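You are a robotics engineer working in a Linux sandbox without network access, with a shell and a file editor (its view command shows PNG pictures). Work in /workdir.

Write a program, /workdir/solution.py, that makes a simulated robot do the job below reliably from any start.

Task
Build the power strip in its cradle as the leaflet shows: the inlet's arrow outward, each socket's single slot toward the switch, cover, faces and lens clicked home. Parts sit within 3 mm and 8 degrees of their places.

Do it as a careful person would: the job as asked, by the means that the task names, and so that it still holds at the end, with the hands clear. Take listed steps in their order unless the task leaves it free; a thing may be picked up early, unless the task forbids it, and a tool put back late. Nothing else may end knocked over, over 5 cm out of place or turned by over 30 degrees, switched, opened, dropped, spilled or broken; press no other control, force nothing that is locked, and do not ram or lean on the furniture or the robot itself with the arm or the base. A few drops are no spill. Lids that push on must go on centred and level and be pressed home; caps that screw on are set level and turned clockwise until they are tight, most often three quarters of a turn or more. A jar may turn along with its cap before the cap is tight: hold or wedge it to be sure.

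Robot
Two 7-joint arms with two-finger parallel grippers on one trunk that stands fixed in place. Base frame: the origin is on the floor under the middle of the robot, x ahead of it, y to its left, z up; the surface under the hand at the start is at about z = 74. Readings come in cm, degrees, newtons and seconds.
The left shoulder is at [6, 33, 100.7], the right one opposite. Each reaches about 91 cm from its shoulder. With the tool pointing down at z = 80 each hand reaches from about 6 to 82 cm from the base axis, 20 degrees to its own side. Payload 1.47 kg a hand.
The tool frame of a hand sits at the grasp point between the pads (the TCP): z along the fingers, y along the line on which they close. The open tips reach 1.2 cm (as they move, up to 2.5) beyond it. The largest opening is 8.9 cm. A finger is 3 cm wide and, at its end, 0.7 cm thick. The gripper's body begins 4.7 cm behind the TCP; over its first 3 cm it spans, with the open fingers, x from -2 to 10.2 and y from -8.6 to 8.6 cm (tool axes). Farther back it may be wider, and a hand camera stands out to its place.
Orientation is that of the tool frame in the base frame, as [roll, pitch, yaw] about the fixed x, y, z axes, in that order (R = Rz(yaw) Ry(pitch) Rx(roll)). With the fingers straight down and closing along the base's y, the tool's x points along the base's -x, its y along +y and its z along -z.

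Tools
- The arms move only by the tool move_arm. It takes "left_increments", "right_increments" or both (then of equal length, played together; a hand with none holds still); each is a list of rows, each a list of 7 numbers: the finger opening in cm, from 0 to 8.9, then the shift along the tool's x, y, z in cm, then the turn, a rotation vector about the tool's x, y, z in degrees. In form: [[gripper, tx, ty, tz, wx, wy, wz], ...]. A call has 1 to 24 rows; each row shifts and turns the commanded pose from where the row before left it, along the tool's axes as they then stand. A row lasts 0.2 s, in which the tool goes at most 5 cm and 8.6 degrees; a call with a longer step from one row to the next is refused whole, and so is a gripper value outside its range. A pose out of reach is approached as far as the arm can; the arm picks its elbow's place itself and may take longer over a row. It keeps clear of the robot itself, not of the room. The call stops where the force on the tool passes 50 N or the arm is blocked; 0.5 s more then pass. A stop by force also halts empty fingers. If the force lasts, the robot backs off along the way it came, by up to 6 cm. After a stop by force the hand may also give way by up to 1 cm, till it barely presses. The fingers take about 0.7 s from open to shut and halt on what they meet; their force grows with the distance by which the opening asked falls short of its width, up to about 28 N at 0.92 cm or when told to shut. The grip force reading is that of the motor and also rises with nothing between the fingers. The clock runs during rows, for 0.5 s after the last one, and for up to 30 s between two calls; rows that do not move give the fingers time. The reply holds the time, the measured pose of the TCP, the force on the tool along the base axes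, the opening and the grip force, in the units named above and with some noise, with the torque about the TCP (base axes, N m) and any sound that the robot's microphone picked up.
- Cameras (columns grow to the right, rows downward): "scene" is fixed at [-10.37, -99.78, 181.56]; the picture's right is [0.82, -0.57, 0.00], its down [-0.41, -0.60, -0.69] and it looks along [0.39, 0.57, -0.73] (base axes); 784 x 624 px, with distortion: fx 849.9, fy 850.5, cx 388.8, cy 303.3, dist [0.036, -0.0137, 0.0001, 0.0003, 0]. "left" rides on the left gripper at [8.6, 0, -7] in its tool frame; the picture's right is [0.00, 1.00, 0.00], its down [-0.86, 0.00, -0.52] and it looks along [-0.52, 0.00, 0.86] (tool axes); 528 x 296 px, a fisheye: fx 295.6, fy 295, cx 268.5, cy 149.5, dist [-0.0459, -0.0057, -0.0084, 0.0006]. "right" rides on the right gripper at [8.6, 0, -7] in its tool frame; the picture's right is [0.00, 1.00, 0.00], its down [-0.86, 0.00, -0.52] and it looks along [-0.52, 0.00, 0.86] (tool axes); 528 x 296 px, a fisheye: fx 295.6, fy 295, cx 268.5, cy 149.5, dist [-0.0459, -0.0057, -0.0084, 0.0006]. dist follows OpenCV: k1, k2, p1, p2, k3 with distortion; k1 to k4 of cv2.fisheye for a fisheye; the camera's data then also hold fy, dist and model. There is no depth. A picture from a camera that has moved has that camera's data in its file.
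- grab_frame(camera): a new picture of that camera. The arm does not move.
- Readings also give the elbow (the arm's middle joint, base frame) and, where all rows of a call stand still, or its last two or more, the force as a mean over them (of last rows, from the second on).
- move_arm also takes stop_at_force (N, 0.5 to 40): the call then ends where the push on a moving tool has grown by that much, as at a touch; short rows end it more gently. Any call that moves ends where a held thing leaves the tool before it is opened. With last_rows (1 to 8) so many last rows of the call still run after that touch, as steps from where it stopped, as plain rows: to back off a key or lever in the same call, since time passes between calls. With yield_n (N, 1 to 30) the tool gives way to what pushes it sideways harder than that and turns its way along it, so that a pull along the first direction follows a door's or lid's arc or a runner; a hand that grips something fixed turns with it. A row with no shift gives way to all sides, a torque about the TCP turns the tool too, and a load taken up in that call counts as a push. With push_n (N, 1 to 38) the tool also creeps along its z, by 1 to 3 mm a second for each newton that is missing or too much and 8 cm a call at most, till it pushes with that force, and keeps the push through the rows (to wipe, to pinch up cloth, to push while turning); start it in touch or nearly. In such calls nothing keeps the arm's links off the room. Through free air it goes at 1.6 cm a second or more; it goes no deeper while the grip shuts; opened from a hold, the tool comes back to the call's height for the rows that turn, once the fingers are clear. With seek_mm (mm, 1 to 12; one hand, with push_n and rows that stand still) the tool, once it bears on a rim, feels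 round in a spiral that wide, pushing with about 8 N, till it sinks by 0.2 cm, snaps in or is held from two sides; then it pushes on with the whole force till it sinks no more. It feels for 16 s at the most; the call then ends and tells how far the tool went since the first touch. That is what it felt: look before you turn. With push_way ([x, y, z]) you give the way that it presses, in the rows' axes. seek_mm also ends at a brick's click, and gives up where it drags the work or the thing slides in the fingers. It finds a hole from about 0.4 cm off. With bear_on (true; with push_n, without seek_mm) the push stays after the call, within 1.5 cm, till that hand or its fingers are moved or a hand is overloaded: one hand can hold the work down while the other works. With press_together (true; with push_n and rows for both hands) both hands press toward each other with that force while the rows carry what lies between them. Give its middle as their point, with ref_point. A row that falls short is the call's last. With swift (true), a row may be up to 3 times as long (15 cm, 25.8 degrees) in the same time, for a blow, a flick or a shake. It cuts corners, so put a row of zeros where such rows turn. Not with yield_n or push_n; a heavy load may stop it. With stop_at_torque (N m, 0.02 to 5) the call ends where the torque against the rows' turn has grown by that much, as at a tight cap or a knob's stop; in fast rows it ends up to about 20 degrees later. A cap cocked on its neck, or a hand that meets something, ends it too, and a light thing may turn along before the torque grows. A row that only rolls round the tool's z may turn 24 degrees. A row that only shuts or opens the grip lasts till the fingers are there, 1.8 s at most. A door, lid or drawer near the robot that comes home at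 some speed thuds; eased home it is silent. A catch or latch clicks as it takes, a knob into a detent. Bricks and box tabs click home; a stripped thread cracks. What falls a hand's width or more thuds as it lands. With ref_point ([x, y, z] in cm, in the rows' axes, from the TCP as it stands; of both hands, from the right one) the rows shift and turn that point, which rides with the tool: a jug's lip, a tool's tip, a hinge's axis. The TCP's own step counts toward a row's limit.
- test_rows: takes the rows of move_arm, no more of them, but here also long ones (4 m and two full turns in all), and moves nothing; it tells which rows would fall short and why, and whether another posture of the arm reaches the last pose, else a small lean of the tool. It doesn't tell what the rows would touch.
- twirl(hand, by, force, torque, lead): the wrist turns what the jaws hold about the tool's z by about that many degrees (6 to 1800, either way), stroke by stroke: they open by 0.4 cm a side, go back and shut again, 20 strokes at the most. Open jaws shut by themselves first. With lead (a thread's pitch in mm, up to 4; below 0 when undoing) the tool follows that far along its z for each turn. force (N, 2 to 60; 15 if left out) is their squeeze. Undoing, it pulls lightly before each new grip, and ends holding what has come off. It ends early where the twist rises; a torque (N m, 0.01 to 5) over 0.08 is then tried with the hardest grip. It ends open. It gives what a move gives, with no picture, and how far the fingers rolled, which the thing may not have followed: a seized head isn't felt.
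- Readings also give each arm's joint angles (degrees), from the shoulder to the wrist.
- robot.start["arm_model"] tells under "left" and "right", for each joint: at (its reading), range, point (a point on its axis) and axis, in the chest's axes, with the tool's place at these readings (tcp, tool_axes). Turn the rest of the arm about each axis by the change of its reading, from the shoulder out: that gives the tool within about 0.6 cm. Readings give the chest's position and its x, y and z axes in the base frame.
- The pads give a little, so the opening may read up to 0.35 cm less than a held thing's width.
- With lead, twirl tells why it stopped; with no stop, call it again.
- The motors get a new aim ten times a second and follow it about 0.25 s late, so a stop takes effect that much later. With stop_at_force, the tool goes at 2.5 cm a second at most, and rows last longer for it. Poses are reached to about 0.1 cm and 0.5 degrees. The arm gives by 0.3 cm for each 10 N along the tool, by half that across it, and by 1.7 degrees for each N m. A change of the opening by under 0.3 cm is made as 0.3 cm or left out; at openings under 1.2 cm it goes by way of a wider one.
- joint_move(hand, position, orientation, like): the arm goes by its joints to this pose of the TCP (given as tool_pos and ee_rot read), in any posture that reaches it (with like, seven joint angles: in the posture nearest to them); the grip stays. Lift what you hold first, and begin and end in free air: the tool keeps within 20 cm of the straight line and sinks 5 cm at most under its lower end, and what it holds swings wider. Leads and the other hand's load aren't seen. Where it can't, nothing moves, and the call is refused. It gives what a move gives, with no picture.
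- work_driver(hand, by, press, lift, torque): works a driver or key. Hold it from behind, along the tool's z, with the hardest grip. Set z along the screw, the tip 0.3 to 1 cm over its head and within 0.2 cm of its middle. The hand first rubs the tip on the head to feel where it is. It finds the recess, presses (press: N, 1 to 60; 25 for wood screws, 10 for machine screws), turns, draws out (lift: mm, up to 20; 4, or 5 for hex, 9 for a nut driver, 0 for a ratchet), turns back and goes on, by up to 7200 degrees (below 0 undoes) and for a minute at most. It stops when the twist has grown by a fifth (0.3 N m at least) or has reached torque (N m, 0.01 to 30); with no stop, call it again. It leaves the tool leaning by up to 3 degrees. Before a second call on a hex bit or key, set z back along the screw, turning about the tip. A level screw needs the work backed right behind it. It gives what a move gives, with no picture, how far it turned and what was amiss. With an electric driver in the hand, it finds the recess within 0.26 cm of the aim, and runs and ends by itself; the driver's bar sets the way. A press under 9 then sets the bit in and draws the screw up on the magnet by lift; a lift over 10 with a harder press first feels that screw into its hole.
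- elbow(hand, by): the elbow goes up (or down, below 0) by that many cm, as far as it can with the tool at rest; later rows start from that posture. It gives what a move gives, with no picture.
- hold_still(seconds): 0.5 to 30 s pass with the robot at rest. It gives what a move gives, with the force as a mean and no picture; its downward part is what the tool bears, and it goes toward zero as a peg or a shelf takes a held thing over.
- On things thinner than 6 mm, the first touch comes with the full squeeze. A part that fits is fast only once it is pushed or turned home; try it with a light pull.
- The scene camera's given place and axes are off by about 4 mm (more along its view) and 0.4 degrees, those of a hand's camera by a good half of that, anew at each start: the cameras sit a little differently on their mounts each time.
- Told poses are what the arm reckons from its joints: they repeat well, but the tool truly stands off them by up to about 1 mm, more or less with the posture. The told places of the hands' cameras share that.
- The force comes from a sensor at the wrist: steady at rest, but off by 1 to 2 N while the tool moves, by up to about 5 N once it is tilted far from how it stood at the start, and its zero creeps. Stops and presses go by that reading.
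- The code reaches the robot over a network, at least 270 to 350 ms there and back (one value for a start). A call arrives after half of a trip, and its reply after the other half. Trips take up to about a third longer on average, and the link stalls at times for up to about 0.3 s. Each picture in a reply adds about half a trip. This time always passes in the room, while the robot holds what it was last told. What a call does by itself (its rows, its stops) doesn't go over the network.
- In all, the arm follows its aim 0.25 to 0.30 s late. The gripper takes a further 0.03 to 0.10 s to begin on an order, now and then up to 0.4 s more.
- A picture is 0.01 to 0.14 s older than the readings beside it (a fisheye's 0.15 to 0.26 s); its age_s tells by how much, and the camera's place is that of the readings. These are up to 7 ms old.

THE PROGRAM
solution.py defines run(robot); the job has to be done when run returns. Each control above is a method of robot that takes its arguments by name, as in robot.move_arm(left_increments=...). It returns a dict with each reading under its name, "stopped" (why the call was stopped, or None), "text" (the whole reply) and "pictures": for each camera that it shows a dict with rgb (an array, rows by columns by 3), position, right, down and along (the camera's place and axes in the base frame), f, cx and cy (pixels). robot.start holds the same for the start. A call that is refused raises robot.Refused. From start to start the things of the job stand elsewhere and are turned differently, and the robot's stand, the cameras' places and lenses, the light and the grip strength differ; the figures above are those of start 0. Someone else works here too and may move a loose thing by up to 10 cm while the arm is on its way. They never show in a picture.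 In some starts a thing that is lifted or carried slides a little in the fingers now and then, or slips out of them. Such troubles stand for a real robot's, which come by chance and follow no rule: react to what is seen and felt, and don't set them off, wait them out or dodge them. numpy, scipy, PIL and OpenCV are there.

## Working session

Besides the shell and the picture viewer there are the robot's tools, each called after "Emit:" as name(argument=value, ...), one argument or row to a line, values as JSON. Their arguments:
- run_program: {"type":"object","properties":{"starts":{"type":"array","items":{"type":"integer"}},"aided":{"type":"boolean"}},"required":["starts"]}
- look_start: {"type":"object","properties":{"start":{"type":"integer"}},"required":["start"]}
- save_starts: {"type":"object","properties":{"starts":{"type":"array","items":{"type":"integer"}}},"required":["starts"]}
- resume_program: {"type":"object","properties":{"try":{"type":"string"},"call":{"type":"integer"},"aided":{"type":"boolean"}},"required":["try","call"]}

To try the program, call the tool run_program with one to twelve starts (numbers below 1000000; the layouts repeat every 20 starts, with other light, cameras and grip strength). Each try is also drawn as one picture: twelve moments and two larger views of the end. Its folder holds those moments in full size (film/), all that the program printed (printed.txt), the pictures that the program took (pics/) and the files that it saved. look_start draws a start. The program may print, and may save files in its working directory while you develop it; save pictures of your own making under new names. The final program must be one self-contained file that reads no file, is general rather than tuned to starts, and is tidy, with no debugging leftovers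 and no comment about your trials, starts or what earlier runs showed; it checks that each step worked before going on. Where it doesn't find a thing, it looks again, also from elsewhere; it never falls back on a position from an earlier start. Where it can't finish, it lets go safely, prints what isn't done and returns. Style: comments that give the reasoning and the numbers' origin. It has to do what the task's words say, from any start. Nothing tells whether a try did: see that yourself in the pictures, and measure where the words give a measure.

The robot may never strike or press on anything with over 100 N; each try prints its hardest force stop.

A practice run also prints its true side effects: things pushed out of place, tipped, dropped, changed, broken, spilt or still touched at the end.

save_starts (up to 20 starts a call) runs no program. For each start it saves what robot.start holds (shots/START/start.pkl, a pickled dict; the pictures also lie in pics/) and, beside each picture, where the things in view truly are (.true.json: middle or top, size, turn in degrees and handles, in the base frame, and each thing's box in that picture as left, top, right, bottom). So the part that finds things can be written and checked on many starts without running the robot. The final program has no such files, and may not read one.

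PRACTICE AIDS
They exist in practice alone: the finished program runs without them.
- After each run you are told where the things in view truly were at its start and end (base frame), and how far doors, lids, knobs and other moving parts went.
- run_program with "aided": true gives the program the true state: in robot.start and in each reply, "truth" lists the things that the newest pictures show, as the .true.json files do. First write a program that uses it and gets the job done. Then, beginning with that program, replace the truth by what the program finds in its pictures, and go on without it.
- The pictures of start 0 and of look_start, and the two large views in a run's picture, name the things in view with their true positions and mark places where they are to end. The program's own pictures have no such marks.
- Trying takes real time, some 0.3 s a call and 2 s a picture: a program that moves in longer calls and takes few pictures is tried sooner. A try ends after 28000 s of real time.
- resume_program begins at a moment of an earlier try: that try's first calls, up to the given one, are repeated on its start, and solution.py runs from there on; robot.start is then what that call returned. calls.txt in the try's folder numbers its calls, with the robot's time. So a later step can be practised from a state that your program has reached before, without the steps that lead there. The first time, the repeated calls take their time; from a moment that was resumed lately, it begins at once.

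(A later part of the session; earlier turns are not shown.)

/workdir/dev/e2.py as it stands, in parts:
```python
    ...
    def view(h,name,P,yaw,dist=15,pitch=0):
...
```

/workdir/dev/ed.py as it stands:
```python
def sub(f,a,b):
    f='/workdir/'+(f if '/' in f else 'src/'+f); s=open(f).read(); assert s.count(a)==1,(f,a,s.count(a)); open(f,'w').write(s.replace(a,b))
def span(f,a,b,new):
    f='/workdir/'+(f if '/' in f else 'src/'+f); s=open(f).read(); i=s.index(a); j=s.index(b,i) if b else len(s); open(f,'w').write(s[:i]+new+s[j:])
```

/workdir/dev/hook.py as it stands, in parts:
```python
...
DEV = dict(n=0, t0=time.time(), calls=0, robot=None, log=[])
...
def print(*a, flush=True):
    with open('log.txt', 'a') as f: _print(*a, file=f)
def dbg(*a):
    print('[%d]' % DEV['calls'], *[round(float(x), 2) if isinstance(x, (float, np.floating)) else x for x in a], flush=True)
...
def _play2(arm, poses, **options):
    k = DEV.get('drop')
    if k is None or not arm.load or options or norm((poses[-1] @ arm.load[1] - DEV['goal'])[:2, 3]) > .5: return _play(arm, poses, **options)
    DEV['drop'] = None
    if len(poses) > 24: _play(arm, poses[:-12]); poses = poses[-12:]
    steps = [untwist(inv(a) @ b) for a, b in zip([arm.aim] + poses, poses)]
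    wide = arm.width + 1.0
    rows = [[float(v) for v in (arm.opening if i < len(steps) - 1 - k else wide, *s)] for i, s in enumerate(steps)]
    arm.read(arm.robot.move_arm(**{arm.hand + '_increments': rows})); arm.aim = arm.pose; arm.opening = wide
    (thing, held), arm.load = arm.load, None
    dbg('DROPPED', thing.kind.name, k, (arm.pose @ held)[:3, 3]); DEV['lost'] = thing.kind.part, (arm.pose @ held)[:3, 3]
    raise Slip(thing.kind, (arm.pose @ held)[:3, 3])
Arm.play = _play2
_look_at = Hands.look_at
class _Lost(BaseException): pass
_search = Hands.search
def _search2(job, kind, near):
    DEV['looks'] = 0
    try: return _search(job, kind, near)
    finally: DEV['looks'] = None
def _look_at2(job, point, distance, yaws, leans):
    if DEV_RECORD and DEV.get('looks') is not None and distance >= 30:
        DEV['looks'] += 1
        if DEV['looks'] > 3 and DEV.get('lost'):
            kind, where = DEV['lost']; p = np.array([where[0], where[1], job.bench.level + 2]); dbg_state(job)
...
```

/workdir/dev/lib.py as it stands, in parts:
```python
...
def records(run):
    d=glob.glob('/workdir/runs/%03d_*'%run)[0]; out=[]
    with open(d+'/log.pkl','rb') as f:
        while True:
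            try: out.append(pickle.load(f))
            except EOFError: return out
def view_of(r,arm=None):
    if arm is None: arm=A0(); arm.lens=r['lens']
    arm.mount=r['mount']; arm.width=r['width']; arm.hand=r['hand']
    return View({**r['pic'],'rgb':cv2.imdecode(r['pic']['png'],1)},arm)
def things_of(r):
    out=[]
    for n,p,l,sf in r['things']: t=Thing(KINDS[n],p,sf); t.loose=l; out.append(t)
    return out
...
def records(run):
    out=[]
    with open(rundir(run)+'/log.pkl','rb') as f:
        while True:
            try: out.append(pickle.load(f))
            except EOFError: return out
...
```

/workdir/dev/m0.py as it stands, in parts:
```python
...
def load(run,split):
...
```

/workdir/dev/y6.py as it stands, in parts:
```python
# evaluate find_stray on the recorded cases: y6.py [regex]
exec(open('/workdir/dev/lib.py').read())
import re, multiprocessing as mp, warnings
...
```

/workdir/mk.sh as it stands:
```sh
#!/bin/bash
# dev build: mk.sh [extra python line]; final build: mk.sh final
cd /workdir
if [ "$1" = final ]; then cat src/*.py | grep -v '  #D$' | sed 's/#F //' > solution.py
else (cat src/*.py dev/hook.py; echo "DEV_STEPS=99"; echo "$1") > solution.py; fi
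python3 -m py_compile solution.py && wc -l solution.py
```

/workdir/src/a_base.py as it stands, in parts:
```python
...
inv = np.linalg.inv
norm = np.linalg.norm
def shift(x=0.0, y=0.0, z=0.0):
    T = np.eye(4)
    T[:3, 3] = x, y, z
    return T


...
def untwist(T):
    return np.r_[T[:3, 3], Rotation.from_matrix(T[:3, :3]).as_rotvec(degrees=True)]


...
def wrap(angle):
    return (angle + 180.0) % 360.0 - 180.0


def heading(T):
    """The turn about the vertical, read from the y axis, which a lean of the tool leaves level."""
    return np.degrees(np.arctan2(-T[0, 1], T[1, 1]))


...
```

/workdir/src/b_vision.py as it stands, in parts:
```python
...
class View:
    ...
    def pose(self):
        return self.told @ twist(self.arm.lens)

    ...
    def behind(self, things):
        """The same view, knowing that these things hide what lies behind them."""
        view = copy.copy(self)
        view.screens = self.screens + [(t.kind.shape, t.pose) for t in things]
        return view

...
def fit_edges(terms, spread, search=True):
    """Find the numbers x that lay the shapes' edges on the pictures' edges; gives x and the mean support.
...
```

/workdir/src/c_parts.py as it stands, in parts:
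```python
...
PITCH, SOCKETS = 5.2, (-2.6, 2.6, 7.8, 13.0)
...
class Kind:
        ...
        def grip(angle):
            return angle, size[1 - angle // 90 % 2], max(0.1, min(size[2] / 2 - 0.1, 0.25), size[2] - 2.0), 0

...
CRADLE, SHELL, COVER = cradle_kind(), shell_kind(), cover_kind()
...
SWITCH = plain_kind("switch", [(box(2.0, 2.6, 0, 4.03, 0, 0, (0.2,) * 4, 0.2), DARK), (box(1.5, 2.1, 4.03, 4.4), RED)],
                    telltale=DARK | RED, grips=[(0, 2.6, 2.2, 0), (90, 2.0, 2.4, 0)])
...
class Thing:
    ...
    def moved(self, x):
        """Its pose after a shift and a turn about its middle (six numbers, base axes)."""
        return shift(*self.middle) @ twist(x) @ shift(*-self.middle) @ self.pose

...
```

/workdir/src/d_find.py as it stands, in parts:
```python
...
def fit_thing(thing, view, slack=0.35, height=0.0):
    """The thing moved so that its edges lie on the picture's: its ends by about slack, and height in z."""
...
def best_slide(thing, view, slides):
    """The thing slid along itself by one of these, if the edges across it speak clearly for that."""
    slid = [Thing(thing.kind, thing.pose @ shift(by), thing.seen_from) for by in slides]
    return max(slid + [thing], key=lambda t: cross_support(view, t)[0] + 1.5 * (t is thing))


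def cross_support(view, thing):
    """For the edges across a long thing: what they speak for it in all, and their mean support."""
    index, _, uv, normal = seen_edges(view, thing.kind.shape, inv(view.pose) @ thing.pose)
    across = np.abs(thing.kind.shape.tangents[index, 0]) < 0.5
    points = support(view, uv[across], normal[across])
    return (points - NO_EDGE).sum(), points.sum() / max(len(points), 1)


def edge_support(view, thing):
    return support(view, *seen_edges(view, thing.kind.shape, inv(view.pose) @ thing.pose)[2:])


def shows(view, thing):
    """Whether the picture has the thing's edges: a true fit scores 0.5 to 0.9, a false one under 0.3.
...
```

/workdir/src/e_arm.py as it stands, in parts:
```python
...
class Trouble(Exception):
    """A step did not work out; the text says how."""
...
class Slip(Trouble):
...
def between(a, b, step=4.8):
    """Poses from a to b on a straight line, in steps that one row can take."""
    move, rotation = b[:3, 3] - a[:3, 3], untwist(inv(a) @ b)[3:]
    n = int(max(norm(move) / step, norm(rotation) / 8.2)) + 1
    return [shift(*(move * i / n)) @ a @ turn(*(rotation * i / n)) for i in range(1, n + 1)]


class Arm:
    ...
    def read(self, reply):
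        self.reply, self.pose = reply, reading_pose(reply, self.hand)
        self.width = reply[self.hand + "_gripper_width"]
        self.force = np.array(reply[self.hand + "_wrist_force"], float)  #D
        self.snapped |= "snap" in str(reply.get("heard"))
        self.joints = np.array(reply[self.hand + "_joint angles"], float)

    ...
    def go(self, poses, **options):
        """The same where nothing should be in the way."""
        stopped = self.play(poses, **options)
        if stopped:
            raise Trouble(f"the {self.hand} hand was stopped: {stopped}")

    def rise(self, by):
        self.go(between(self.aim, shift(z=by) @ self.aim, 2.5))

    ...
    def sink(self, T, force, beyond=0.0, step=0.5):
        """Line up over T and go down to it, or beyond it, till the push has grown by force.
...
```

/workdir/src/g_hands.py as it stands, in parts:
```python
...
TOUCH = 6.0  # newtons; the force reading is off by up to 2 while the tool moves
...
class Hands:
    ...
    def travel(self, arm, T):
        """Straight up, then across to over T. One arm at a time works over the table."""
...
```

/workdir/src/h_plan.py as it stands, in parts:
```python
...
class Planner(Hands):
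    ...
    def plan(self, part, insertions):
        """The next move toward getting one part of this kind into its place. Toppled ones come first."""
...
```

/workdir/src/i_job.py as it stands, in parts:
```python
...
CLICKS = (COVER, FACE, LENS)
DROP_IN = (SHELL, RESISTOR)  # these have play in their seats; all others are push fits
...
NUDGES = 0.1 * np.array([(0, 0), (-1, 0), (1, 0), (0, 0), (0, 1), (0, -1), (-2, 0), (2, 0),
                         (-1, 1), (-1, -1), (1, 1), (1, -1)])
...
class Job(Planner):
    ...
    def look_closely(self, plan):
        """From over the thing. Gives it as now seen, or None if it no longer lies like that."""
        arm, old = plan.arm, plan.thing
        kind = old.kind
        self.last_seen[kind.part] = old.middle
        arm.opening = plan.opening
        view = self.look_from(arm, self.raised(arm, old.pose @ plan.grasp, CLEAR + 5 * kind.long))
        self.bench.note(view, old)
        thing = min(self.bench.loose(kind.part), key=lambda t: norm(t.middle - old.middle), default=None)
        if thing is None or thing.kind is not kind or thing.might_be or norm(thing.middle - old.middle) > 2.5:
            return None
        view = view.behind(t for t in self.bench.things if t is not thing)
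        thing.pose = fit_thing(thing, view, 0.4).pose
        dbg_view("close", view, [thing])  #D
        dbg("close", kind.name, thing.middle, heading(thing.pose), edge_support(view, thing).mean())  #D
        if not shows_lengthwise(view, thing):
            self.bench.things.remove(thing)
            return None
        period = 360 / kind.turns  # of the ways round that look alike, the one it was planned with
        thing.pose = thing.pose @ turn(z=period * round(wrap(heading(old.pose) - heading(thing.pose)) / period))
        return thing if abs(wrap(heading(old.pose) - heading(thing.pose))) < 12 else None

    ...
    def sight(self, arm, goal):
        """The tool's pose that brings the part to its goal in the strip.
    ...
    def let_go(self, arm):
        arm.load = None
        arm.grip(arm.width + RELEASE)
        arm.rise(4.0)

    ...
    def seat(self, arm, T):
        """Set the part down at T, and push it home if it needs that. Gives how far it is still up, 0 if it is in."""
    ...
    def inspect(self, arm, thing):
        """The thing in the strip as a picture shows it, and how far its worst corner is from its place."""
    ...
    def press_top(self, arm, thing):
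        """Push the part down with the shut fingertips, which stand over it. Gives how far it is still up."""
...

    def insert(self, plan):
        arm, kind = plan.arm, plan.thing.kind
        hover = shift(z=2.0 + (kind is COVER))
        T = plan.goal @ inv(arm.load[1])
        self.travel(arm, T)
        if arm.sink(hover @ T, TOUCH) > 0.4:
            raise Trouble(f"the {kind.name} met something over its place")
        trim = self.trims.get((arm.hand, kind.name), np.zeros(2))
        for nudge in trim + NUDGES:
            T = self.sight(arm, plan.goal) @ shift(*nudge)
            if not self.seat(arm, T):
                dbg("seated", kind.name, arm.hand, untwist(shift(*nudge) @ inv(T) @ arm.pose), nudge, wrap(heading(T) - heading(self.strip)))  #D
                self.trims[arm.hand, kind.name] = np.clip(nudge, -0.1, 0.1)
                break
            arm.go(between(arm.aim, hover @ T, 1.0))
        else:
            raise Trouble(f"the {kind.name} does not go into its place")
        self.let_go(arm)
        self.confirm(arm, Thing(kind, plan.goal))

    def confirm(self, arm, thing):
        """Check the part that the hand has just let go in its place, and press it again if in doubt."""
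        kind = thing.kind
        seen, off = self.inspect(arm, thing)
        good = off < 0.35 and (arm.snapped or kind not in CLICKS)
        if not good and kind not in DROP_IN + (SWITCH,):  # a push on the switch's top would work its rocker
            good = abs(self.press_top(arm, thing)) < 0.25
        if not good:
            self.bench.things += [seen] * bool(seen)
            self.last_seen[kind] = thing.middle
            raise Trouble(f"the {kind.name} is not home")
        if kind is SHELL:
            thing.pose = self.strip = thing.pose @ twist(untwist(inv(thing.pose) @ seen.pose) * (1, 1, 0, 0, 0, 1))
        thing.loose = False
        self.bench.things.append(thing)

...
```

```bash
cd /workdir; cat dev/sl.py; cat dev/lib.py; cat dev/ed.py
```

```text
# where did the real slips happen?
import re,glob,sys,numpy as np
for d in sorted(glob.glob('/workdir/runs/*')):
    if int(d.split('/')[-1][:3])<int(sys.argv[1]): continue
    if not glob.glob(d+'/log.txt'): continue
    L=open(d+'/log.txt').read().split('\n')
    for i,l in enumerate(L):
        if 'TROUBLE' in l and 'slipped' in l and 'DROPPED' not in L[i-1]:
            k=max(n for n in range(i) if ' held ' in L[n]); p=max(n for n in range(i) if 'PLAN' in L[n])
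            v=re.findall(r'\[([-\d. ]+)\]',L[p]); a,g=np.array(v[1].split(),float),np.array(v[-1].split(),float)
            mv=[x for x in L[k:i] if x.startswith('    .')]
            at=np.array(re.search(r'\[([-\d. ]+)\]',mv[-1])[1].split(),float)
            print(d[-11:],l.split('the ')[1][:12].ljust(12),'rows',[x.split()[2] for x in mv],re.findall(r'row (\d+)',mv[-1]),'from pick %.0f to goal %.0f'%(np.linalg.norm((at-a)[:2]),np.linalg.norm((at-g)[:2])),(at-g)[:2].round())
import pickle,json,sys,glob,time
for f in sorted(glob.glob('/workdir/src/*.py')): exec(compile(open(f).read(),f,'exec'))
np.set_printoptions(precision=2,suppress=True,linewidth=200)
NAMES={'lower shell':SHELL,'strip cover':COVER,'contact rail':RAIL,'mains inlet':INLET,'rocker switch':SWITCH,'sleeved resistor':RESISTOR,'contact block':BLOCK,'safety shutter':SHUTTER,'socket face':FACE}
class FakeArm:
    def __init__(s,st,h):
        s.lens=np.zeros(6); s.width=8.9; p=st['pictures'][h]
        T=shift(*st[h+'_tool_pos']); T[:3,:3]=Rotation.from_euler('xyz',st[h+'_ee_rot'],degrees=True).as_matrix()
        C=shift(*p['position']); C[:3,:3]=Rotation.from_matrix(np.array([p['right'],p['down'],p['along']]).T).as_matrix()
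        s.mount=inv(T)@C
def draw(v,things,scale=2,gam=.8,label=True):
    im=cv2.resize((255*(v.rgb/255.)**gam).astype(np.uint8),None,fx=scale,fy=scale,interpolation=cv2.INTER_CUBIC)
    for t in things:
        idx,_,uv,n=seen_edges(v,t.kind.shape,inv(v.pose)@t.pose)
        for u in uv: cv2.circle(im,tuple(int(round(a*16)) for a in (u+.5)*scale-.5),8,(255,0,255),-1,cv2.LINE_AA,4)
        if label and len(uv): cv2.putText(im,t.kind.name.split()[-1][:5],tuple(int(a) for a in uv.min(0)*scale),0,.45,(255,255,0),1)
    return im
def sheet(ims,cols,fn='/tmp/a.png'):
    ims=list(ims)+[ims[0]*0]*(-len(ims)%cols)
    cv2.imwrite(fn,np.vstack([np.hstack(ims[i:i+cols]) for i in range(0,len(ims),cols)])[...,::-1])
PAL=np.zeros((65,3),np.uint8); PAL[[1,2,4,8,16,32,64]]=[(40,80,160),(220,220,220),(60,60,60),(255,0,0),(230,180,0),(0,220,0),(160,0,160)]
def dbg(*a): print(*[round(float(x), 2) if isinstance(x, (float, np.floating)) else x for x in a])
def dbg_view(*a): pass
def dbg_terms(*a): pass
def dbg_things(*a): pass
def dbg_state(*a): pass
def kind_id(k): return k.name if k.part is k else k.part.name if k.stray else '%s %d' % (k.name, k.part.toppled.index(k))
KINDS={kind_id(k): k for p in list(globals().values()) if isinstance(p, Kind) for k in [p] + p.toppled}
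class A0: pass
def records(run):
    d=glob.glob('/workdir/runs/%03d_*'%run)[0]; out=[]
    with open(d+'/log.pkl','rb') as f:
        while True:
            try: out.append(pickle.load(f))
            except EOFError: return out
def view_of(r,arm=None):
    if arm is None: arm=A0(); arm.lens=r['lens']
    arm.mount=r['mount']; arm.width=r['width']; arm.hand=r['hand']
    return View({**r['pic'],'rgb':cv2.imdecode(r['pic']['png'],1)},arm)
def things_of(r):
    out=[]
    for n,p,l,sf in r['things']: t=Thing(KINDS[n],p,sf); t.loose=l; out.append(t)
    return out
class _U(pickle.Unpickler):
    def persistent_load(s,i):
        if i in ('robot','refused'): return None
        if i[:4]=='cls:': return globals()[i[4:]]
        return KINDS[i[5:]]
def rundir(run): return glob.glob('/workdir/runs/%03d_*'%run if isinstance(run,int) else '/workdir/runs/%03d_start%d'%run)[0]
def state(run,k=0):
    fs=sorted(glob.glob(rundir(run)+'/state*.pkl')); j=Job.__new__(Job); j.__dict__.update(_U(open(fs[k],'rb')).load()); j.bench.upset=None; j.trims={}; j.tried=[]; [setattr(t,'might_be',None) for t in j.bench.things]; return j
def records(run):
    out=[]
    with open(rundir(run)+'/log.pkl','rb') as f:
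        while True:
            try: out.append(pickle.load(f))
            except EOFError: return out
def dbg_find(*a): pass
def rs(s): return tuple(map(int,s.split(':'))) if ':' in s else int(s)
def dbg_tries(*a): pass
def sub(f,a,b):
    f='/workdir/'+(f if '/' in f else 'src/'+f); s=open(f).read(); assert s.count(a)==1,(f,a,s.count(a)); open(f,'w').write(s.replace(a,b))
def span(f,a,b,new):
    f='/workdir/'+(f if '/' in f else 'src/'+f); s=open(f).read(); i=s.index(a); j=s.index(b,i) if b else len(s); open(f,'w').write(s[:i]+new+s[j:])
```

```bash
cd /workdir; cat > dev/z1.py <<'E'
exec(open('/workdir/dev/lib.py').read())
def fit_new(thing, view, slack=0.35, height=0.0):
    yaw, tilt = np.minimum(8.0, np.degrees(1.4 * np.array([slack, height]) / thing.kind.length))
    back = inv(view.pose)
    x, _ = fit_edges([(view, thing.kind.shape, lambda x: back @ thing.moved(x))],
                     np.maximum([slack, slack, height, tilt, tilt, yaw], 1e-4))
    fitted = Thing(thing.kind, thing.moved(x), thing.seen_from)
    pixel = norm(fitted.middle - view.pose[:3, 3]) / view.data["f"]
    return best_slide(fitted, view, np.arange(-2*PITCH, 2*PITCH+.1, pixel))
ds=sorted(glob.glob('/workdir/runs/02[45]_*'))[int(sys.argv[1])::2]
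for d in ds:
    run=(int(d.split('/')[-1][:3]),int(d.split('start')[1]))
    for r in records(run):
        if r['tag']=='bottom' and r['things'][0][0] in ('shell','cover'):
            v=view_of(r); t=things_of(r)[0]; out=[]; t0=time.time()
            for f in (fit_thing,fit_new):
                o=''
                for s in (0,1.5,-1.5,3.3,-3.3,4.2,-4.2,6,-6,8.5,-8.5):
                    u=Thing(t.kind,t.pose@shift(s)); n=len(edge_support(v,u))
                    seen=f(u,v,.2); acc=shows(v,seen) and norm(seen.middle-u.middle)<.8
                    o+=('+' if acc else 'R') if s==0 else ('X' if acc else '.' if norm(seen.middle-t.middle)<.3 else ',')
                out.append(o)
            print(run,r['call'],t.kind.name,out,np.round(cross_support(v,t),2),round(time.time()-t0),flush=True)
E
(OMP_NUM_THREADS=1 timeout 550 python3 dev/z1.py 0 > /tmp/z0.txt &  OMP_NUM_THREADS=1 timeout 550 python3 dev/z1.py 1 > /tmp/z1.txt; wait); cat /tmp/z0.txt /tmp/z1.txt
```

```text
(24, 0) 69 shell ['+..X.,...,.', '+..........'] [66.32  0.55] 21
(24, 0) 604 cover ['+........,.', '+..........'] [14.91  0.58] 5
(24, 10) 77 shell ['+..X.,.X.,.', '+..........'] [59.7   0.53] 20
(24, 10) 1242 cover ['+........,.', '+..........'] [23.02  0.79] 5
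(24, 2) 69 shell ['+....X.,.,.', '+..........'] [62.18  0.54] 19
(24, 2) 313 cover ['+........,.', '+..........'] [20.4   0.72] 5
(24, 4) 69 shell ['+...X..X.,.', '+..........'] [80.89  0.6 ] 20
(24, 6) 68 shell ['+....,...,.', '+..........'] [53.25  0.5 ] 19
(24, 8) 79 shell ['+..,,X,,,X,', '+..........'] [66.46  0.53] 16
(25, 12) 77 shell ['+..,.X.,.,.', '+..........'] [77.44  0.63] 18
(25, 12) 574 cover ['+..X.,.,.,.', '+..........'] [28.59  0.8 ] 4
(25, 14) 77 shell ['+...,.,.,X.', '+..........'] [61.78  0.51] 19
(25, 16) 69 shell ['+........,.', '+..........'] [62.97  0.55] 18
(25, 16) 595 cover ['+........,.', '+..........'] [19.02  0.69] 4
(25, 18) 79 shell ['+.....,..,.', '+..........'] [63.69  0.56] 18
(25, 18) 444 cover ['+........,.', '+.,........'] [22.37  0.77] 5
(25, 18) 696 cover ['+.....,..,.', '+..........'] [17.18  0.64] 5
(25, 24) 69 shell ['+.X,,X,,,X,', 'R,,,,X,,,,,'] [24.46  0.33] 18
(25, 24) 76 shell ['+........X.', '+..........'] [73.96  0.58] 19
(24, 1) 79 shell ['+..,,,,,,,.', '+..........'] [57.41  0.52] 20
(24, 11) 77 shell ['R,,,,,,,,,,', 'R,,...,,,,,'] [-18.55   0.08] 22
(24, 11) 87 shell ['+..X.X.,.X.', '+..........'] [64.02  0.56] 20
(24, 11) 1041 cover ['+........,.', '+..........'] [18.98  0.69] 5
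(24, 3) 81 shell ['+........,.', '+..........'] [67.83  0.58] 18
(24, 3) 801 cover ['+..,.X...,.', '+..........'] [18.28  0.67] 5
(24, 5) 80 shell ['+..,,,X,,,.', '+..........'] [66.36  0.59] 19
(24, 7) 80 shell ['+..,XX.,.,.', '+..........'] [56.37  0.52] 19
(24, 9) 69 shell ['+..,.,...X.', '+..........'] [56.19  0.52] 19
(24, 9) 606 cover ['+........X.', '+..........'] [21.14  0.74] 5
(25, 13) 69 shell ['+..,,.,.,X.', '+..........'] [64.2   0.56] 18
(25, 13) 634 cover ['+........,.', '+..........'] [17.68  0.65] 4
(25, 15) 80 shell ['+........X.', '+..........'] [78.36  0.64] 18
(25, 15) 1329 cover ['+........,.', '+..........'] [18.49  0.67] 5
(25, 17) 64 shell ['+......,.X.', '+..........'] [65.85  0.53] 19
(25, 17) 303 cover ['+..,.X.,.X.', '+..........'] [25.14  0.84] 5
(25, 17) 496 cover ['+..,.....,.', '+..........'] [23.92  0.81] 5
(25, 19) 69 shell ['+..,,XXX,,.', '+..........'] [57.47  0.53] 19
(25, 27) 80 shell ['+..,,,,XX,,', 'R,,,,,,XX,,'] [29.65  0.37] 19
(25, 27) 100 shell ['+...,....X.', '+..........'] [64.6   0.56] 19
(25, 27) 483 cover ['+..,.....,.', '+..........'] [18.78  0.68] 5
```

```bash
cd /workdir; cat > /tmp/e.py <<'E'
exec(open('/workdir/dev/ed.py').read())
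span('d_find.py','''    fitted = Thing(thing.kind, thing.moved(x), thing.seen_from)
    if thing.kind.small:''','def cross_support','''    fitted = Thing(thing.kind, thing.moved(x), thing.seen_from)
    # Long edges say nothing of where a thing is along them, and the marks on shell and cover repeat.
    if thing.kind in (SHELL, COVER):
        return best_slide(fitted, view, 2.1 * PITCH)
    if thing.kind.long and cross_support(view, fitted)[1] < 0.55:
        return best_slide(fitted, view, PITCH / 2)
    return fitted


def best_slide(thing, view, reach):
    """The thing slid along itself by up to reach, if the edges across it speak clearly for that."""
    pixel = norm(thing.middle - view.pose[:3, 3]) / view.data["f"]
    slid = [Thing(thing.kind, thing.pose @ shift(by), thing.seen_from) for by in np.arange(-reach, reach, pixel)]
    return max(slid + [thing], key=lambda t: cross_support(view, t)[0] + 1.5 * (t is thing))


''')
sub('i_job.py','''        view = view.behind(t for t in self.bench.things if t is not thing)
        thing.pose = fit_thing(thing, view, 0.4).pose
''','''        view = view.behind(t for t in self.bench.things if t is not thing)
        if kind.stray and len(edge_support(view, thing)) < 20:  # hidden from here, but it has been seen from all round
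            return thing
        thing.pose = fit_thing(thing, view, 0.4).pose
''')
span('i_job.py','    def insert(self, plan):','        if not good:\n            self.bench.things +=','''    def bring_home(self, arm, goal):
        """Carry the part to its goal and push it in; where it misses the seat, try a little to the side."""
        kind = arm.load[0].kind
        hover = shift(z=2.0 + (kind is COVER))
        T = goal @ inv(arm.load[1])
        self.travel(arm, T)
        if arm.sink(hover @ T, TOUCH) > 0.4:
            raise Trouble(f"the {kind.name} met something over its place")
        for nudge in self.trims.get((arm.hand, kind.name), 0.0) + NUDGES:
            T = self.sight(arm, goal) @ shift(*nudge)
            if not self.seat(arm, T):
                dbg("seated", kind.name, arm.hand, untwist(shift(*nudge) @ inv(T) @ arm.pose), nudge, wrap(heading(T) - heading(self.strip)))  #D
                self.trims[arm.hand, kind.name] = np.clip(nudge, -0.1, 0.1)
                return
            arm.go(between(arm.aim, hover @ T, 1.0))
        raise Trouble(f"the {kind.name} does not go into its place")

    def insert(self, plan):
        arm, thing = plan.arm, Thing(plan.thing.kind, plan.goal)
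        try:
            self.bring_home(arm, plan.goal)
        except Slip as slip:
            # Right over its seat it may have dropped in; a small part that falls far bounces off.
            off = slip.where - plan.goal[:3, 3]
            if norm(off[:2]) > 1.0 or thing.kind.small and off[2] > 3.0:
                raise
            print(f"Looking in its seat: {slip}")
            dbg("TROUBLE", slip, "over its seat")  #D
            arm.rise(max(0.0, 4.0 - off[2]))
            return self.confirm(arm, thing, pushed=False)
        self.let_go(arm)
        return self.confirm(arm, thing)

    def confirm(self, arm, thing, pushed=True):
        """Check the part that has just left the fingers in its place, and press it if in doubt."""
        kind = thing.kind
        seen, off = self.inspect(arm, thing)
        good = off < 0.35 and (arm.snapped if kind in CLICKS else pushed or kind is SHELL)
        # A push on the switch's top would work its rocker.
        if not good and kind not in DROP_IN + (SWITCH,) and (pushed or off < 1.0):
            good = abs(self.press_top(arm, thing)) < 0.25
''')
E
python3 /tmp/e.py; sed -n '/def insert(self/,/def set_down/p' src/i_job.py; grep -h "touch cover\|touch rail\|touch socket\|touch lens\|touch contact\|touch shutter\|touch inlet" runs/022_start2*/log.txt | awk '{print $3, $4, $5, $6, $7, $8}' | sed 's/\].*//' | awk '{k=$1; v=$NF; s[k]=s[k]" "v} END {for (k in s) print k, substr(s[k],1,120)}'
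```

```text
    def insert(self, plan):
        arm, thing = plan.arm, Thing(plan.thing.kind, plan.goal)
        try:
            self.bring_home(arm, plan.goal)
        except Slip as slip:
            # Right over its seat it may have dropped in; a small part that falls far bounces off.
            off = slip.where - plan.goal[:3, 3]
            if norm(off[:2]) > 1.0 or thing.kind.small and off[2] > 3.0:
                raise
            print(f"Looking in its seat: {slip}")
            dbg("TROUBLE", slip, "over its seat")  #D
            arm.rise(max(0.0, 4.0 - off[2]))
            return self.confirm(arm, thing, pushed=False)
        self.let_go(arm)
        return self.confirm(arm, thing)

    def confirm(self, arm, thing, pushed=True):
        """Check the part that has just left the fingers in its place, and press it if in doubt."""
        kind = thing.kind
        seen, off = self.inspect(arm, thing)
        good = off < 0.35 and (arm.snapped if kind in CLICKS else pushed or kind is SHELL)
        # A push on the switch's top would work its rocker.
        if not good and kind not in DROP_IN + (SWITCH,) and (pushed or off < 1.0):
            good = abs(self.press_top(arm, thing)) < 0.25
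        if not good:
            self.bench.things += [seen] * bool(seen)
            self.last_seen[kind] = thing.middle
            raise Trouble(f"the {kind.name} is not home")
        if kind is SHELL:
            thing.pose = self.strip = thing.pose @ twist(untwist(inv(thing.pose) @ seen.pose) * (1, 1, 0, 0, 0, 1))
        thing.loose = False
        self.bench.things.append(thing)

    def set_down(self, arm, goal):
socket  0.57 0.62 0.64 0.67 0.62 0.18
inlet  0.46
rail  0.07 0.07
lens  0.04
shutter  0.14 0.16 0.21 0.15
cover  0.17
contact  0.05 0.05 0.02 0.09
```

```bash
cd /workdir; cat > /tmp/e.py <<'E'
exec(open('/workdir/dev/ed.py').read())
sub('dev/hook.py',"    if k is None or not arm.load or options","    if k is None or k < 0 or not arm.load or options")
sub('dev/hook.py',"Arm.play = _play2\n","""Arm.play = _play2
_seat = Job.seat
def _seat2(job, arm, T):
    if DEV.get('drop') is not None and DEV['drop'] < 0:
        DEV['drop'] = None
        (thing, held), arm.load = arm.load, None
        arm.grip(arm.width + 1.0)
        dbg('DROPPED', thing.kind.name, -1, (arm.pose @ held)[:3, 3]); DEV['lost'] = thing.kind.part, (arm.pose @ held)[:3, 3]
        raise Slip(thing.kind, (arm.pose @ held)[:3, 3])
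    return _seat(job, arm, T)
Job.seat = _seat2
""")
E
python3 /tmp/e.py; ./mk.sh 'DEV_DROP=lambda rng,step,seed: -1 if (step+seed)%3==0 or step in (1,14) else None'
```

```text
2297 solution.py
```

Emit:
run_program(
  starts=[1,3,5,7,9,14,27,22],
  aided=true,
)

```text
start 1: the program ran to its end; ended at 1819 s after 961 calls; force stops 0; side effects: none; picture: runs/026_start1/film.png
truly, at the start (base frame, cm): lower shell middle [36.4, -7.9, 74.9], turned -85.0 degrees; contact rail middle [44.1, -31.0, 75.2], turned 2.0 degrees; contact rail middle [44.3, -34.8, 75.2], turned 2.0 degrees; mains inlet middle [28.9, 1.9, 75.5], turned 2.0 degrees; rocker switch middle [58.2, 24.8, 76.2], turned -121.0 degrees; sleeved resistor middle [29.4, 40.7, 74.5], turned 41.0 degrees; contact block middle [34.1, 22.4, 75.0], turned 169.0 degrees; safety shutter middle [29.2, 20.1, 74.6], turned -179.0 degrees; contact block middle [60.6, 36.6, 75.0], turned 26.0 degrees; safety shutter middle [37.6, 32.3, 74.6], turned -66.0 degrees; contact block middle [64.1, 29.8, 75.0], turned -28.0 degrees; safety shutter middle [38.9, 42.3, 74.6], turned 113.0 degrees; contact block middle [40.5, 20.6, 75.0], turned -63.0 degrees; safety shutter middle [46.8, 20.3, 74.6], turned -148.0 degrees; strip cover middle [57.1, -1.5, 75.5], turned 92.0 degrees; socket face middle [52.0, -40.3, 74.7], turned -113.0 degrees
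truly, at the end (base frame, cm): lower shell middle [46.8, -3.4, 75.7], turned -90.0 degrees; contact rail middle [48.7, -8.4, 75.9], turned -90.0 degrees; contact rail middle [44.9, -8.4, 75.9], turned -90.0 degrees; rocker switch middle [46.9, 6.8, 77.3], turned -90.0 degrees; sleeved resistor middle [46.9, 3.5, 76.4], turned 90.0 degrees; contact block middle [46.9, -16.3, 76.1], turned -90.0 degrees; safety shutter middle [46.9, -0.8, 77.5], turned 90.0 degrees; contact block middle [46.9, -0.8, 76.1], turned 90.0 degrees; safety shutter middle [46.9, -11.1, 77.5], turned -90.0 degrees; contact block middle [46.9, -11.2, 76.1], turned -90.0 degrees; safety shutter middle [46.9, -16.4, 77.5], turned 90.0 degrees; contact block middle [46.8, -5.9, 76.1], turned -90.0 degrees; safety shutter middle [46.9, -5.9, 77.5], turned 90.0 degrees; strip cover middle [46.8, -3.4, 77.5], turned -90.0 degrees; socket face middle [46.8, -11.2, 79.1], turned -90.0 degrees; socket face middle [49.3, -1.0, 79.8], turned -78.0 degrees
real 3069 cpu 119 steps 20 []

start 3: the program ran to its end; ended at 950 s after 450 calls; force stops 0; side effects: none; picture: runs/026_start3/film.png
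truly, at the start (base frame, cm): lower shell middle [26.0, -27.6, 74.9], turned -87.0 degrees; contact rail middle [43.1, -54.0, 75.2], turned -8.0 degrees; contact rail middle [42.6, -57.8, 75.2], turned -8.0 degrees; mains inlet middle [33.8, -3.4, 75.5], turned 162.0 degrees; rocker switch middle [24.5, 29.6, 76.2], turned 13.0 degrees; sleeved resistor middle [28.5, 2.5, 74.5], turned -120.0 degrees; contact block middle [46.6, 17.9, 75.0], turned 179.0 degrees; safety shutter middle [52.5, 8.7, 74.6], turned -156.0 degrees; contact block middle [68.3, 28.6, 75.0], turned 105.0 degrees; safety shutter middle [37.5, 21.6, 74.6], turned 12.0 degrees; contact block middle [28.7, 22.1, 75.0], turned 59.0 degrees; safety shutter middle [64.8, 16.3, 74.6], turned 15.0 degrees; contact block middle [52.7, 24.6, 75.0], turned 128.0 degrees; safety shutter middle [29.3, 10.5, 74.6], turned -177.0 degrees; strip cover middle [58.2, -6.5, 75.5], turned -89.0 degrees; socket face middle [31.9, -47.9, 74.7], turned 100.0 degrees
truly, at the end (base frame, cm): lower shell middle [41.8, -13.5, 75.7], turned -90.0 degrees; contact rail middle [39.9, -18.4, 75.9], turned 90.0 degrees; contact rail middle [43.7, -18.4, 75.9], turned 90.0 degrees; rocker switch middle [41.9, -3.2, 77.3], turned -90.0 degrees; sleeved resistor middle [41.8, -6.6, 76.4], turned -90.0 degrees; contact block middle [41.8, -21.3, 76.1], turned 90.0 degrees; safety shutter middle [41.8, -10.8, 77.5], turned -90.0 degrees; contact block middle [41.8, -16.0, 76.1], turned 90.0 degrees; safety shutter middle [41.8, -16.1, 77.5], turned 90.0 degrees; contact block middle [41.8, -26.4, 76.1], turned 90.0 degrees; safety shutter middle [41.8, -21.3, 77.5], turned 91.0 degrees; contact block middle [41.8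, -10.8, 76.1], turned 90.0 degrees; safety shutter middle [41.8, -26.5, 77.5], turned -90.0 degrees; strip cover middle [41.8, -13.5, 77.5], turned -90.0 degrees; socket face middle [41.8, -10.9, 79.1], turned -90.0 degrees; socket face middle [41.8, -21.3, 79.1], turned -90.0 degrees
real 1619 cpu 71 steps 20 []

start 5: the program ran to its end; ended at 1731 s after 878 calls; force stops 0; side effects: none; picture: runs/026_start5/film.png
truly, at the start (base frame, cm): lower shell middle [29.8, -7.1, 74.9], turned -92.0 degrees; contact rail middle [42.9, -41.6, 75.2], turned -12.0 degrees; contact rail middle [42.1, -45.3, 75.2], turned -12.0 degrees; mains inlet middle [55.7, 46.2, 75.5], turned 153.0 degrees; rocker switch middle [35.7, 43.0, 76.2], turned -104.0 degrees; sleeved resistor middle [46.9, 26.0, 74.5], turned -167.0 degrees; contact block middle [23.1, 4.5, 75.0], turned 110.0 degrees; safety shutter middle [35.4, 21.5, 74.6], turned 95.0 degrees; contact block middle [38.4, 26.4, 75.0], turned -4.0 degrees; safety shutter middle [41.4, 20.3, 74.6], turned -33.0 degrees; contact block middle [52.1, 28.6, 75.0], turned -11.0 degrees; safety shutter middle [28.3, 27.6, 74.6], turned 120.0 degrees; contact block middle [29.8, 33.9, 75.0], turned -109.0 degrees; safety shutter middle [47.9, 34.7, 74.6], turned 169.0 degrees; strip cover middle [56.1, -4.3, 75.5], turned 103.0 degrees; socket face middle [30.6, -54.2, 74.7], turned -179.0 degrees
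truly, at the end (base frame, cm): lower shell middle [41.8, -3.5, 75.7], turned -90.0 degrees; contact rail middle [40.0, -8.5, 75.9], turned 90.0 degrees; contact rail middle [43.8, -8.5, 75.9], turned 90.0 degrees; mains inlet middle [41.9, 10.7, 76.6], turned -90.0 degrees; rocker switch middle [41.9, 6.7, 77.3], turned -90.0 degrees; sleeved resistor middle [41.8, 3.3, 76.4], turned -90.0 degrees; contact block middle [41.9, -0.9, 76.1], turned -90.0 degrees; safety shutter middle [31.9, -16.2, 74.6], turned -90.0 degrees; contact block middle [41.9, -6.1, 76.1], turned 90.0 degrees; safety shutter middle [52.0, -16.1, 74.6], turned 90.0 degrees; contact block middle [41.8, -11.3, 76.1], turned 90.0 degrees; safety shutter middle [40.1, -28.0, 74.6], turned -90.0 degrees; contact block middle [41.9, -16.5, 76.1], turned -90.0 degrees; safety shutter middle [41.9, -16.5, 77.5], turned 90.0 degrees; strip cover middle [56.1, -4.3, 75.5], turned 103.0 degrees; socket face middle [30.6, -54.2, 74.7], turned -179.0 degrees
real 2619 cpu 102 steps 10 []

start 7: the program ran to its end; ended at 1860 s after 953 calls; force stops 0; side effects: none; picture: runs/026_start7/film.png
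truly, at the start (base frame, cm): lower shell middle [30.6, -9.9, 74.9], turned -89.0 degrees; contact rail middle [44.2, -43.2, 75.2], turned 1.0 degrees; contact rail middle [44.3, -47.0, 75.2], turned 1.0 degrees; mains inlet middle [28.9, 9.8, 75.5], turned 64.0 degrees; rocker switch middle [26.4, 39.5, 76.2], turned -175.0 degrees; sleeved resistor middle [55.9, 25.4, 74.5], turned 159.0 degrees; contact block middle [40.3, 43.0, 75.0], turned 160.0 degrees; safety shutter middle [38.7, 35.9, 74.6], turned -118.0 degrees; contact block middle [56.1, 38.7, 75.0], turned -140.0 degrees; safety shutter middle [69.9, 24.2, 74.6], turned -28.0 degrees; contact block middle [50.1, 22.5, 75.0], turned -78.0 degrees; safety shutter middle [52.9, 10.5, 74.6], turned 163.0 degrees; contact block middle [62.3, 13.5, 75.0], turned -169.0 degrees; safety shutter middle [53.3, 17.6, 74.6], turned 125.0 degrees; strip cover middle [50.8, -11.0, 75.5], turned 94.0 degrees; socket face middle [35.4, -55.2, 74.7], turned -8.0 degrees
truly, at the end (base frame, cm): lower shell middle [41.8, -3.5, 75.7], turned 90.0 degrees; mains inlet middle [41.9, -17.7, 76.6], turned 90.0 degrees; rocker switch middle [41.9, -13.7, 77.3], turned 90.0 degrees; strip cover middle [41.8, -3.5, 77.5], turned 90.0 degrees; socket face middle [41.8, -6.1, 79.1], turned 90.0 degrees; socket face middle [41.9, 9.5, 79.1], turned 90.0 degrees; socket face middle [41.8, -0.9, 79.1], turned 90.0 degrees; socket face middle [41.9, 4.3, 79.1], turned 90.0 degrees; lamp lens middle [41.8, -10.3, 79.2], turned 22.0 degrees; rail stand middle [44.3, -45.1, 74.5], turned -88.0 degrees
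real 3204 cpu 155 steps 20 []

start 9: the program ran to its end; ended at 1096 s after 501 calls; force stops 1, the hardest at 50 N; side effects: none; picture: runs/026_start9/film.png
truly, at the start (base frame, cm): lower shell middle [36.5, -21.0, 74.9], turned -92.0 degrees; contact rail middle [48.8, -55.6, 75.2], turned -7.0 degrees; contact rail middle [48.3, -59.3, 75.2], turned -7.0 degrees; mains inlet middle [34.7, 21.7, 75.5], turned 15.0 degrees; rocker switch middle [43.5, 15.8, 76.2], turned -90.0 degrees; sleeved resistor middle [44.3, 8.4, 74.5], turned 101.0 degrees; contact block middle [30.3, 5.0, 75.0], turned 26.0 degrees; safety shutter middle [59.7, 21.4, 74.6], turned 47.0 degrees; contact block middle [52.7, 4.0, 75.0], turned -169.0 degrees; safety shutter middle [57.9, 5.4, 74.6], turned -60.0 degrees; contact block middle [33.9, 0.0, 75.0], turned 14.0 degrees; safety shutter middle [53.3, 9.5, 74.6], turned 8.0 degrees; contact block middle [34.1, 14.8, 75.0], turned -154.0 degrees; safety shutter middle [66.5, 27.4, 74.6], turned -79.0 degrees; strip cover middle [59.8, -15.9, 75.5], turned -92.0 degrees; socket face middle [62.2, -39.7, 74.7], turned 13.0 degrees
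truly, at the end (base frame, cm): lower shell middle [46.8, -18.5, 75.7], turned -90.0 degrees; contact rail middle [44.9, -23.4, 75.9], turned 90.0 degrees; contact rail middle [48.7, -23.4, 75.9], turned 90.0 degrees; mains inlet middle [46.9, -4.2, 76.6], turned -90.0 degrees; rocker switch middle [46.9, -8.2, 77.3], turned 90.0 degrees; sleeved resistor middle [46.8, -11.6, 76.4], turned 90.0 degrees; contact block middle [46.9, -26.3, 76.1], turned 90.0 degrees; safety shutter middle [46.9, -21.1, 77.5], turned 90.0 degrees; contact block middle [46.8, -21.0, 76.1], turned -90.0 degrees; safety shutter middle [46.8, -15.7, 77.6], turned 118.0 degrees; contact block middle [46.9, -31.5, 76.1], turned 90.0 degrees; safety shutter middle [46.9, -31.5, 77.5], turned -90.0 degrees; contact block middle [46.8, -15.8, 76.1], turned -90.0 degrees; safety shutter middle [46.9, -26.2, 77.5], turned -90.0 degrees; strip cover middle [46.8, -18.5, 77.5], turned -90.0 degrees; socket face middle [46.8, -31.5, 79.1], turned -90.0 degrees
real 1816 cpu 99 steps 20 []

start 14: the program ran to its end; ended at 1298 s after 559 calls; force stops 0; side effects: none; picture: runs/026_start14/film.png
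truly, at the start (base frame, cm): lower shell middle [32.2, -6.2, 74.9], turned -80.0 degrees; contact rail middle [56.3, -51.0, 75.2], turned 11.0 degrees; contact rail middle [57.0, -54.7, 75.2], turned 11.0 degrees; mains inlet middle [36.7, 14.7, 75.5], turned -169.0 degrees; rocker switch middle [29.8, 13.9, 76.2], turned 85.0 degrees; sleeved resistor middle [40.6, 27.6, 74.5], turned -19.0 degrees; contact block middle [63.1, 11.3, 75.0], turned -18.0 degrees; safety shutter middle [36.7, 21.4, 74.6], turned 16.0 degrees; contact block middle [57.7, 11.8, 75.0], turned 89.0 degrees; safety shutter middle [48.7, 41.0, 74.6], turned -125.0 degrees; contact block middle [39.7, 35.6, 75.0], turned -27.0 degrees; safety shutter middle [48.2, 18.4, 74.6], turned 86.0 degrees; contact block middle [52.6, 15.7, 75.0], turned -93.0 degrees; safety shutter middle [68.4, 24.1, 74.6], turned -91.0 degrees; strip cover middle [58.5, -17.0, 75.5], turned 89.0 degrees; socket face middle [33.6, -33.5, 74.7], turned 123.0 degrees
truly, at the end (base frame, cm): lower shell middle [60.1, -8.9, 75.3], turned -62.0 degrees; contact rail middle [64.1, -12.5, 75.4], turned -62.0 degrees; contact rail middle [60.8, -14.3, 75.5], turned -62.0 degrees; mains inlet middle [53.6, 3.6, 76.5], turned -63.0 degrees; rocker switch middle [47.2, 1.7, 77.0], turned -90.0 degrees; sleeved resistor middle [40.6, 27.6, 74.5], turned -19.0 degrees; contact block middle [63.1, 11.3, 75.0], turned -18.0 degrees; safety shutter middle [36.7, 21.4, 74.6], turned 16.0 degrees; contact block middle [57.7, 11.8, 75.0], turned 89.0 degrees; safety shutter middle [48.7, 41.0, 74.6], turned -125.0 degrees; contact block middle [39.7, 35.6, 75.0], turned -27.0 degrees; safety shutter middle [48.2, 18.4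, 74.6], turned 86.0 degrees; contact block middle [52.6, 15.7, 75.0], turned -93.0 degrees; safety shutter middle [68.4, 24.1, 74.6], turned -91.0 degrees; strip cover middle [72.9, -13.0, 75.5], turned 90.0 degrees; socket face middle [33.6, -33.5, 74.7], turned 123.0 degrees
real 1934 cpu 192 steps 4 []

start 27: the program ran to its end; ended at 1523 s after 700 calls; force stops 0; side effects: none; picture: runs/026_start27/film.png
truly, at the start (base frame, cm): lower shell middle [30.6, -9.9, 74.9], turned -89.0 degrees; contact rail middle [44.2, -43.2, 75.2], turned 1.0 degrees; contact rail middle [44.3, -47.0, 75.2], turned 1.0 degrees; mains inlet middle [28.9, 9.8, 75.5], turned 64.0 degrees; rocker switch middle [26.4, 39.5, 76.2], turned -175.0 degrees; sleeved resistor middle [55.9, 25.4, 74.5], turned 159.0 degrees; contact block middle [40.3, 43.0, 75.0], turned 160.0 degrees; safety shutter middle [38.7, 35.9, 74.6], turned -118.0 degrees; contact block middle [56.1, 38.7, 75.0], turned -140.0 degrees; safety shutter middle [69.9, 24.2, 74.6], turned -28.0 degrees; contact block middle [50.1, 22.5, 75.0], turned -78.0 degrees; safety shutter middle [52.9, 10.5, 74.6], turned 163.0 degrees; contact block middle [62.3, 13.5, 75.0], turned -169.0 degrees; safety shutter middle [53.3, 17.6, 74.6], turned 125.0 degrees; strip cover middle [50.8, -11.0, 75.5], turned 94.0 degrees; socket face middle [35.4, -55.2, 74.7], turned -8.0 degrees
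truly, at the end (base frame, cm): lower shell middle [41.8, -3.4, 75.7], turned -90.0 degrees; contact rail middle [43.7, -8.7, 76.4], turned -90.0 degrees; contact rail middle [39.9, -8.3, 75.9], turned -90.0 degrees; mains inlet middle [28.9, 9.8, 75.5], turned 64.0 degrees; rocker switch middle [26.4, 39.5, 76.2], turned -175.0 degrees; sleeved resistor middle [55.9, 25.4, 74.5], turned 159.0 degrees; contact block middle [40.3, 43.0, 75.0], turned 160.0 degrees; safety shutter middle [38.7, 35.9, 74.6], turned -118.0 degrees; contact block middle [56.1, 38.7, 75.0], turned -140.0 degrees; safety shutter middle [69.9, 24.2, 74.6], turned -28.0 degrees; contact block middle [50.1, 22.5, 75.0], turned -78.0 degrees; safety shutter middle [52.9, 10.5, 74.6], turned 163.0 degrees; contact block middle [62.3, 13.5, 75.0], turned -169.0 degrees; safety shutter middle [53.3, 17.6, 74.6], turned 125.0 degrees; strip cover middle [50.8, -11.0, 75.5], turned 94.0 degrees; socket face middle [35.4, -55.2, 74.7], turned -8.0 degrees
real 1967 cpu 133 steps 2 []

start 22: the program ran to its end; ended at 1109 s after 505 calls; force stops 0; side effects: none; picture: runs/026_start22/film.png
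truly, at the start (base frame, cm): lower shell middle [39.1, -7.8, 74.9], turned -98.0 degrees; contact rail middle [58.1, -39.6, 75.2], turned 0.0 degrees; contact rail middle [58.1, -43.4, 75.2], turned 0.0 degrees; mains inlet middle [55.2, 16.8, 75.5], turned 118.0 degrees; rocker switch middle [31.2, -9.0, 76.2], turned 176.0 degrees; sleeved resistor middle [60.3, 26.5, 74.5], turned -128.0 degrees; contact block middle [44.7, 28.0, 75.0], turned 40.0 degrees; safety shutter middle [31.4, 5.0, 74.6], turned 110.0 degrees; contact block middle [65.9, 13.9, 75.0], turned 44.0 degrees; safety shutter middle [76.9, 14.9, 74.6], turned 32.0 degrees; contact block middle [40.7, 15.2, 75.0], turned 75.0 degrees; safety shutter middle [53.4, 25.0, 74.6], turned -41.0 degrees; contact block middle [46.6, 18.0, 75.0], turned 171.0 degrees; safety shutter middle [79.7, 22.9, 74.6], turned -152.0 degrees; strip cover middle [63.8, -10.9, 75.5], turned -96.0 degrees; socket face middle [33.8, -36.5, 74.7], turned 110.0 degrees
truly, at the end (base frame, cm): lower shell middle [51.8, -13.4, 75.7], turned -90.0 degrees; contact rail middle [53.8, -18.4, 75.9], turned -90.0 degrees; contact rail middle [49.9, -18.4, 75.9], turned -90.0 degrees; mains inlet middle [51.9, 0.8, 76.6], turned -90.0 degrees; rocker switch middle [51.9, -3.1, 77.3], turned -90.0 degrees; sleeved resistor middle [51.9, -6.6, 76.4], turned -91.0 degrees; contact block middle [51.9, -10.8, 76.1], turned 90.0 degrees; safety shutter middle [51.9, -26.4, 77.5], turned -90.0 degrees; contact block middle [51.9, -16.0, 76.1], turned 90.0 degrees; safety shutter middle [51.9, -16.1, 77.5], turned -90.0 degrees; contact block middle [51.9, -26.4, 76.1], turned 90.0 degrees; safety shutter middle [51.8, -21.2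, 77.5], turned -90.0 degrees; contact block middle [51.8, -21.2, 76.1], turned -90.0 degrees; safety shutter middle [51.9, -10.9, 77.5], turned 90.0 degrees; strip cover middle [51.8, -13.4, 77.5], turned -90.0 degrees; socket face middle [51.8, -10.8, 79.2], turned -90.0 degrees
real 1779 cpu 106 steps 20 []
```

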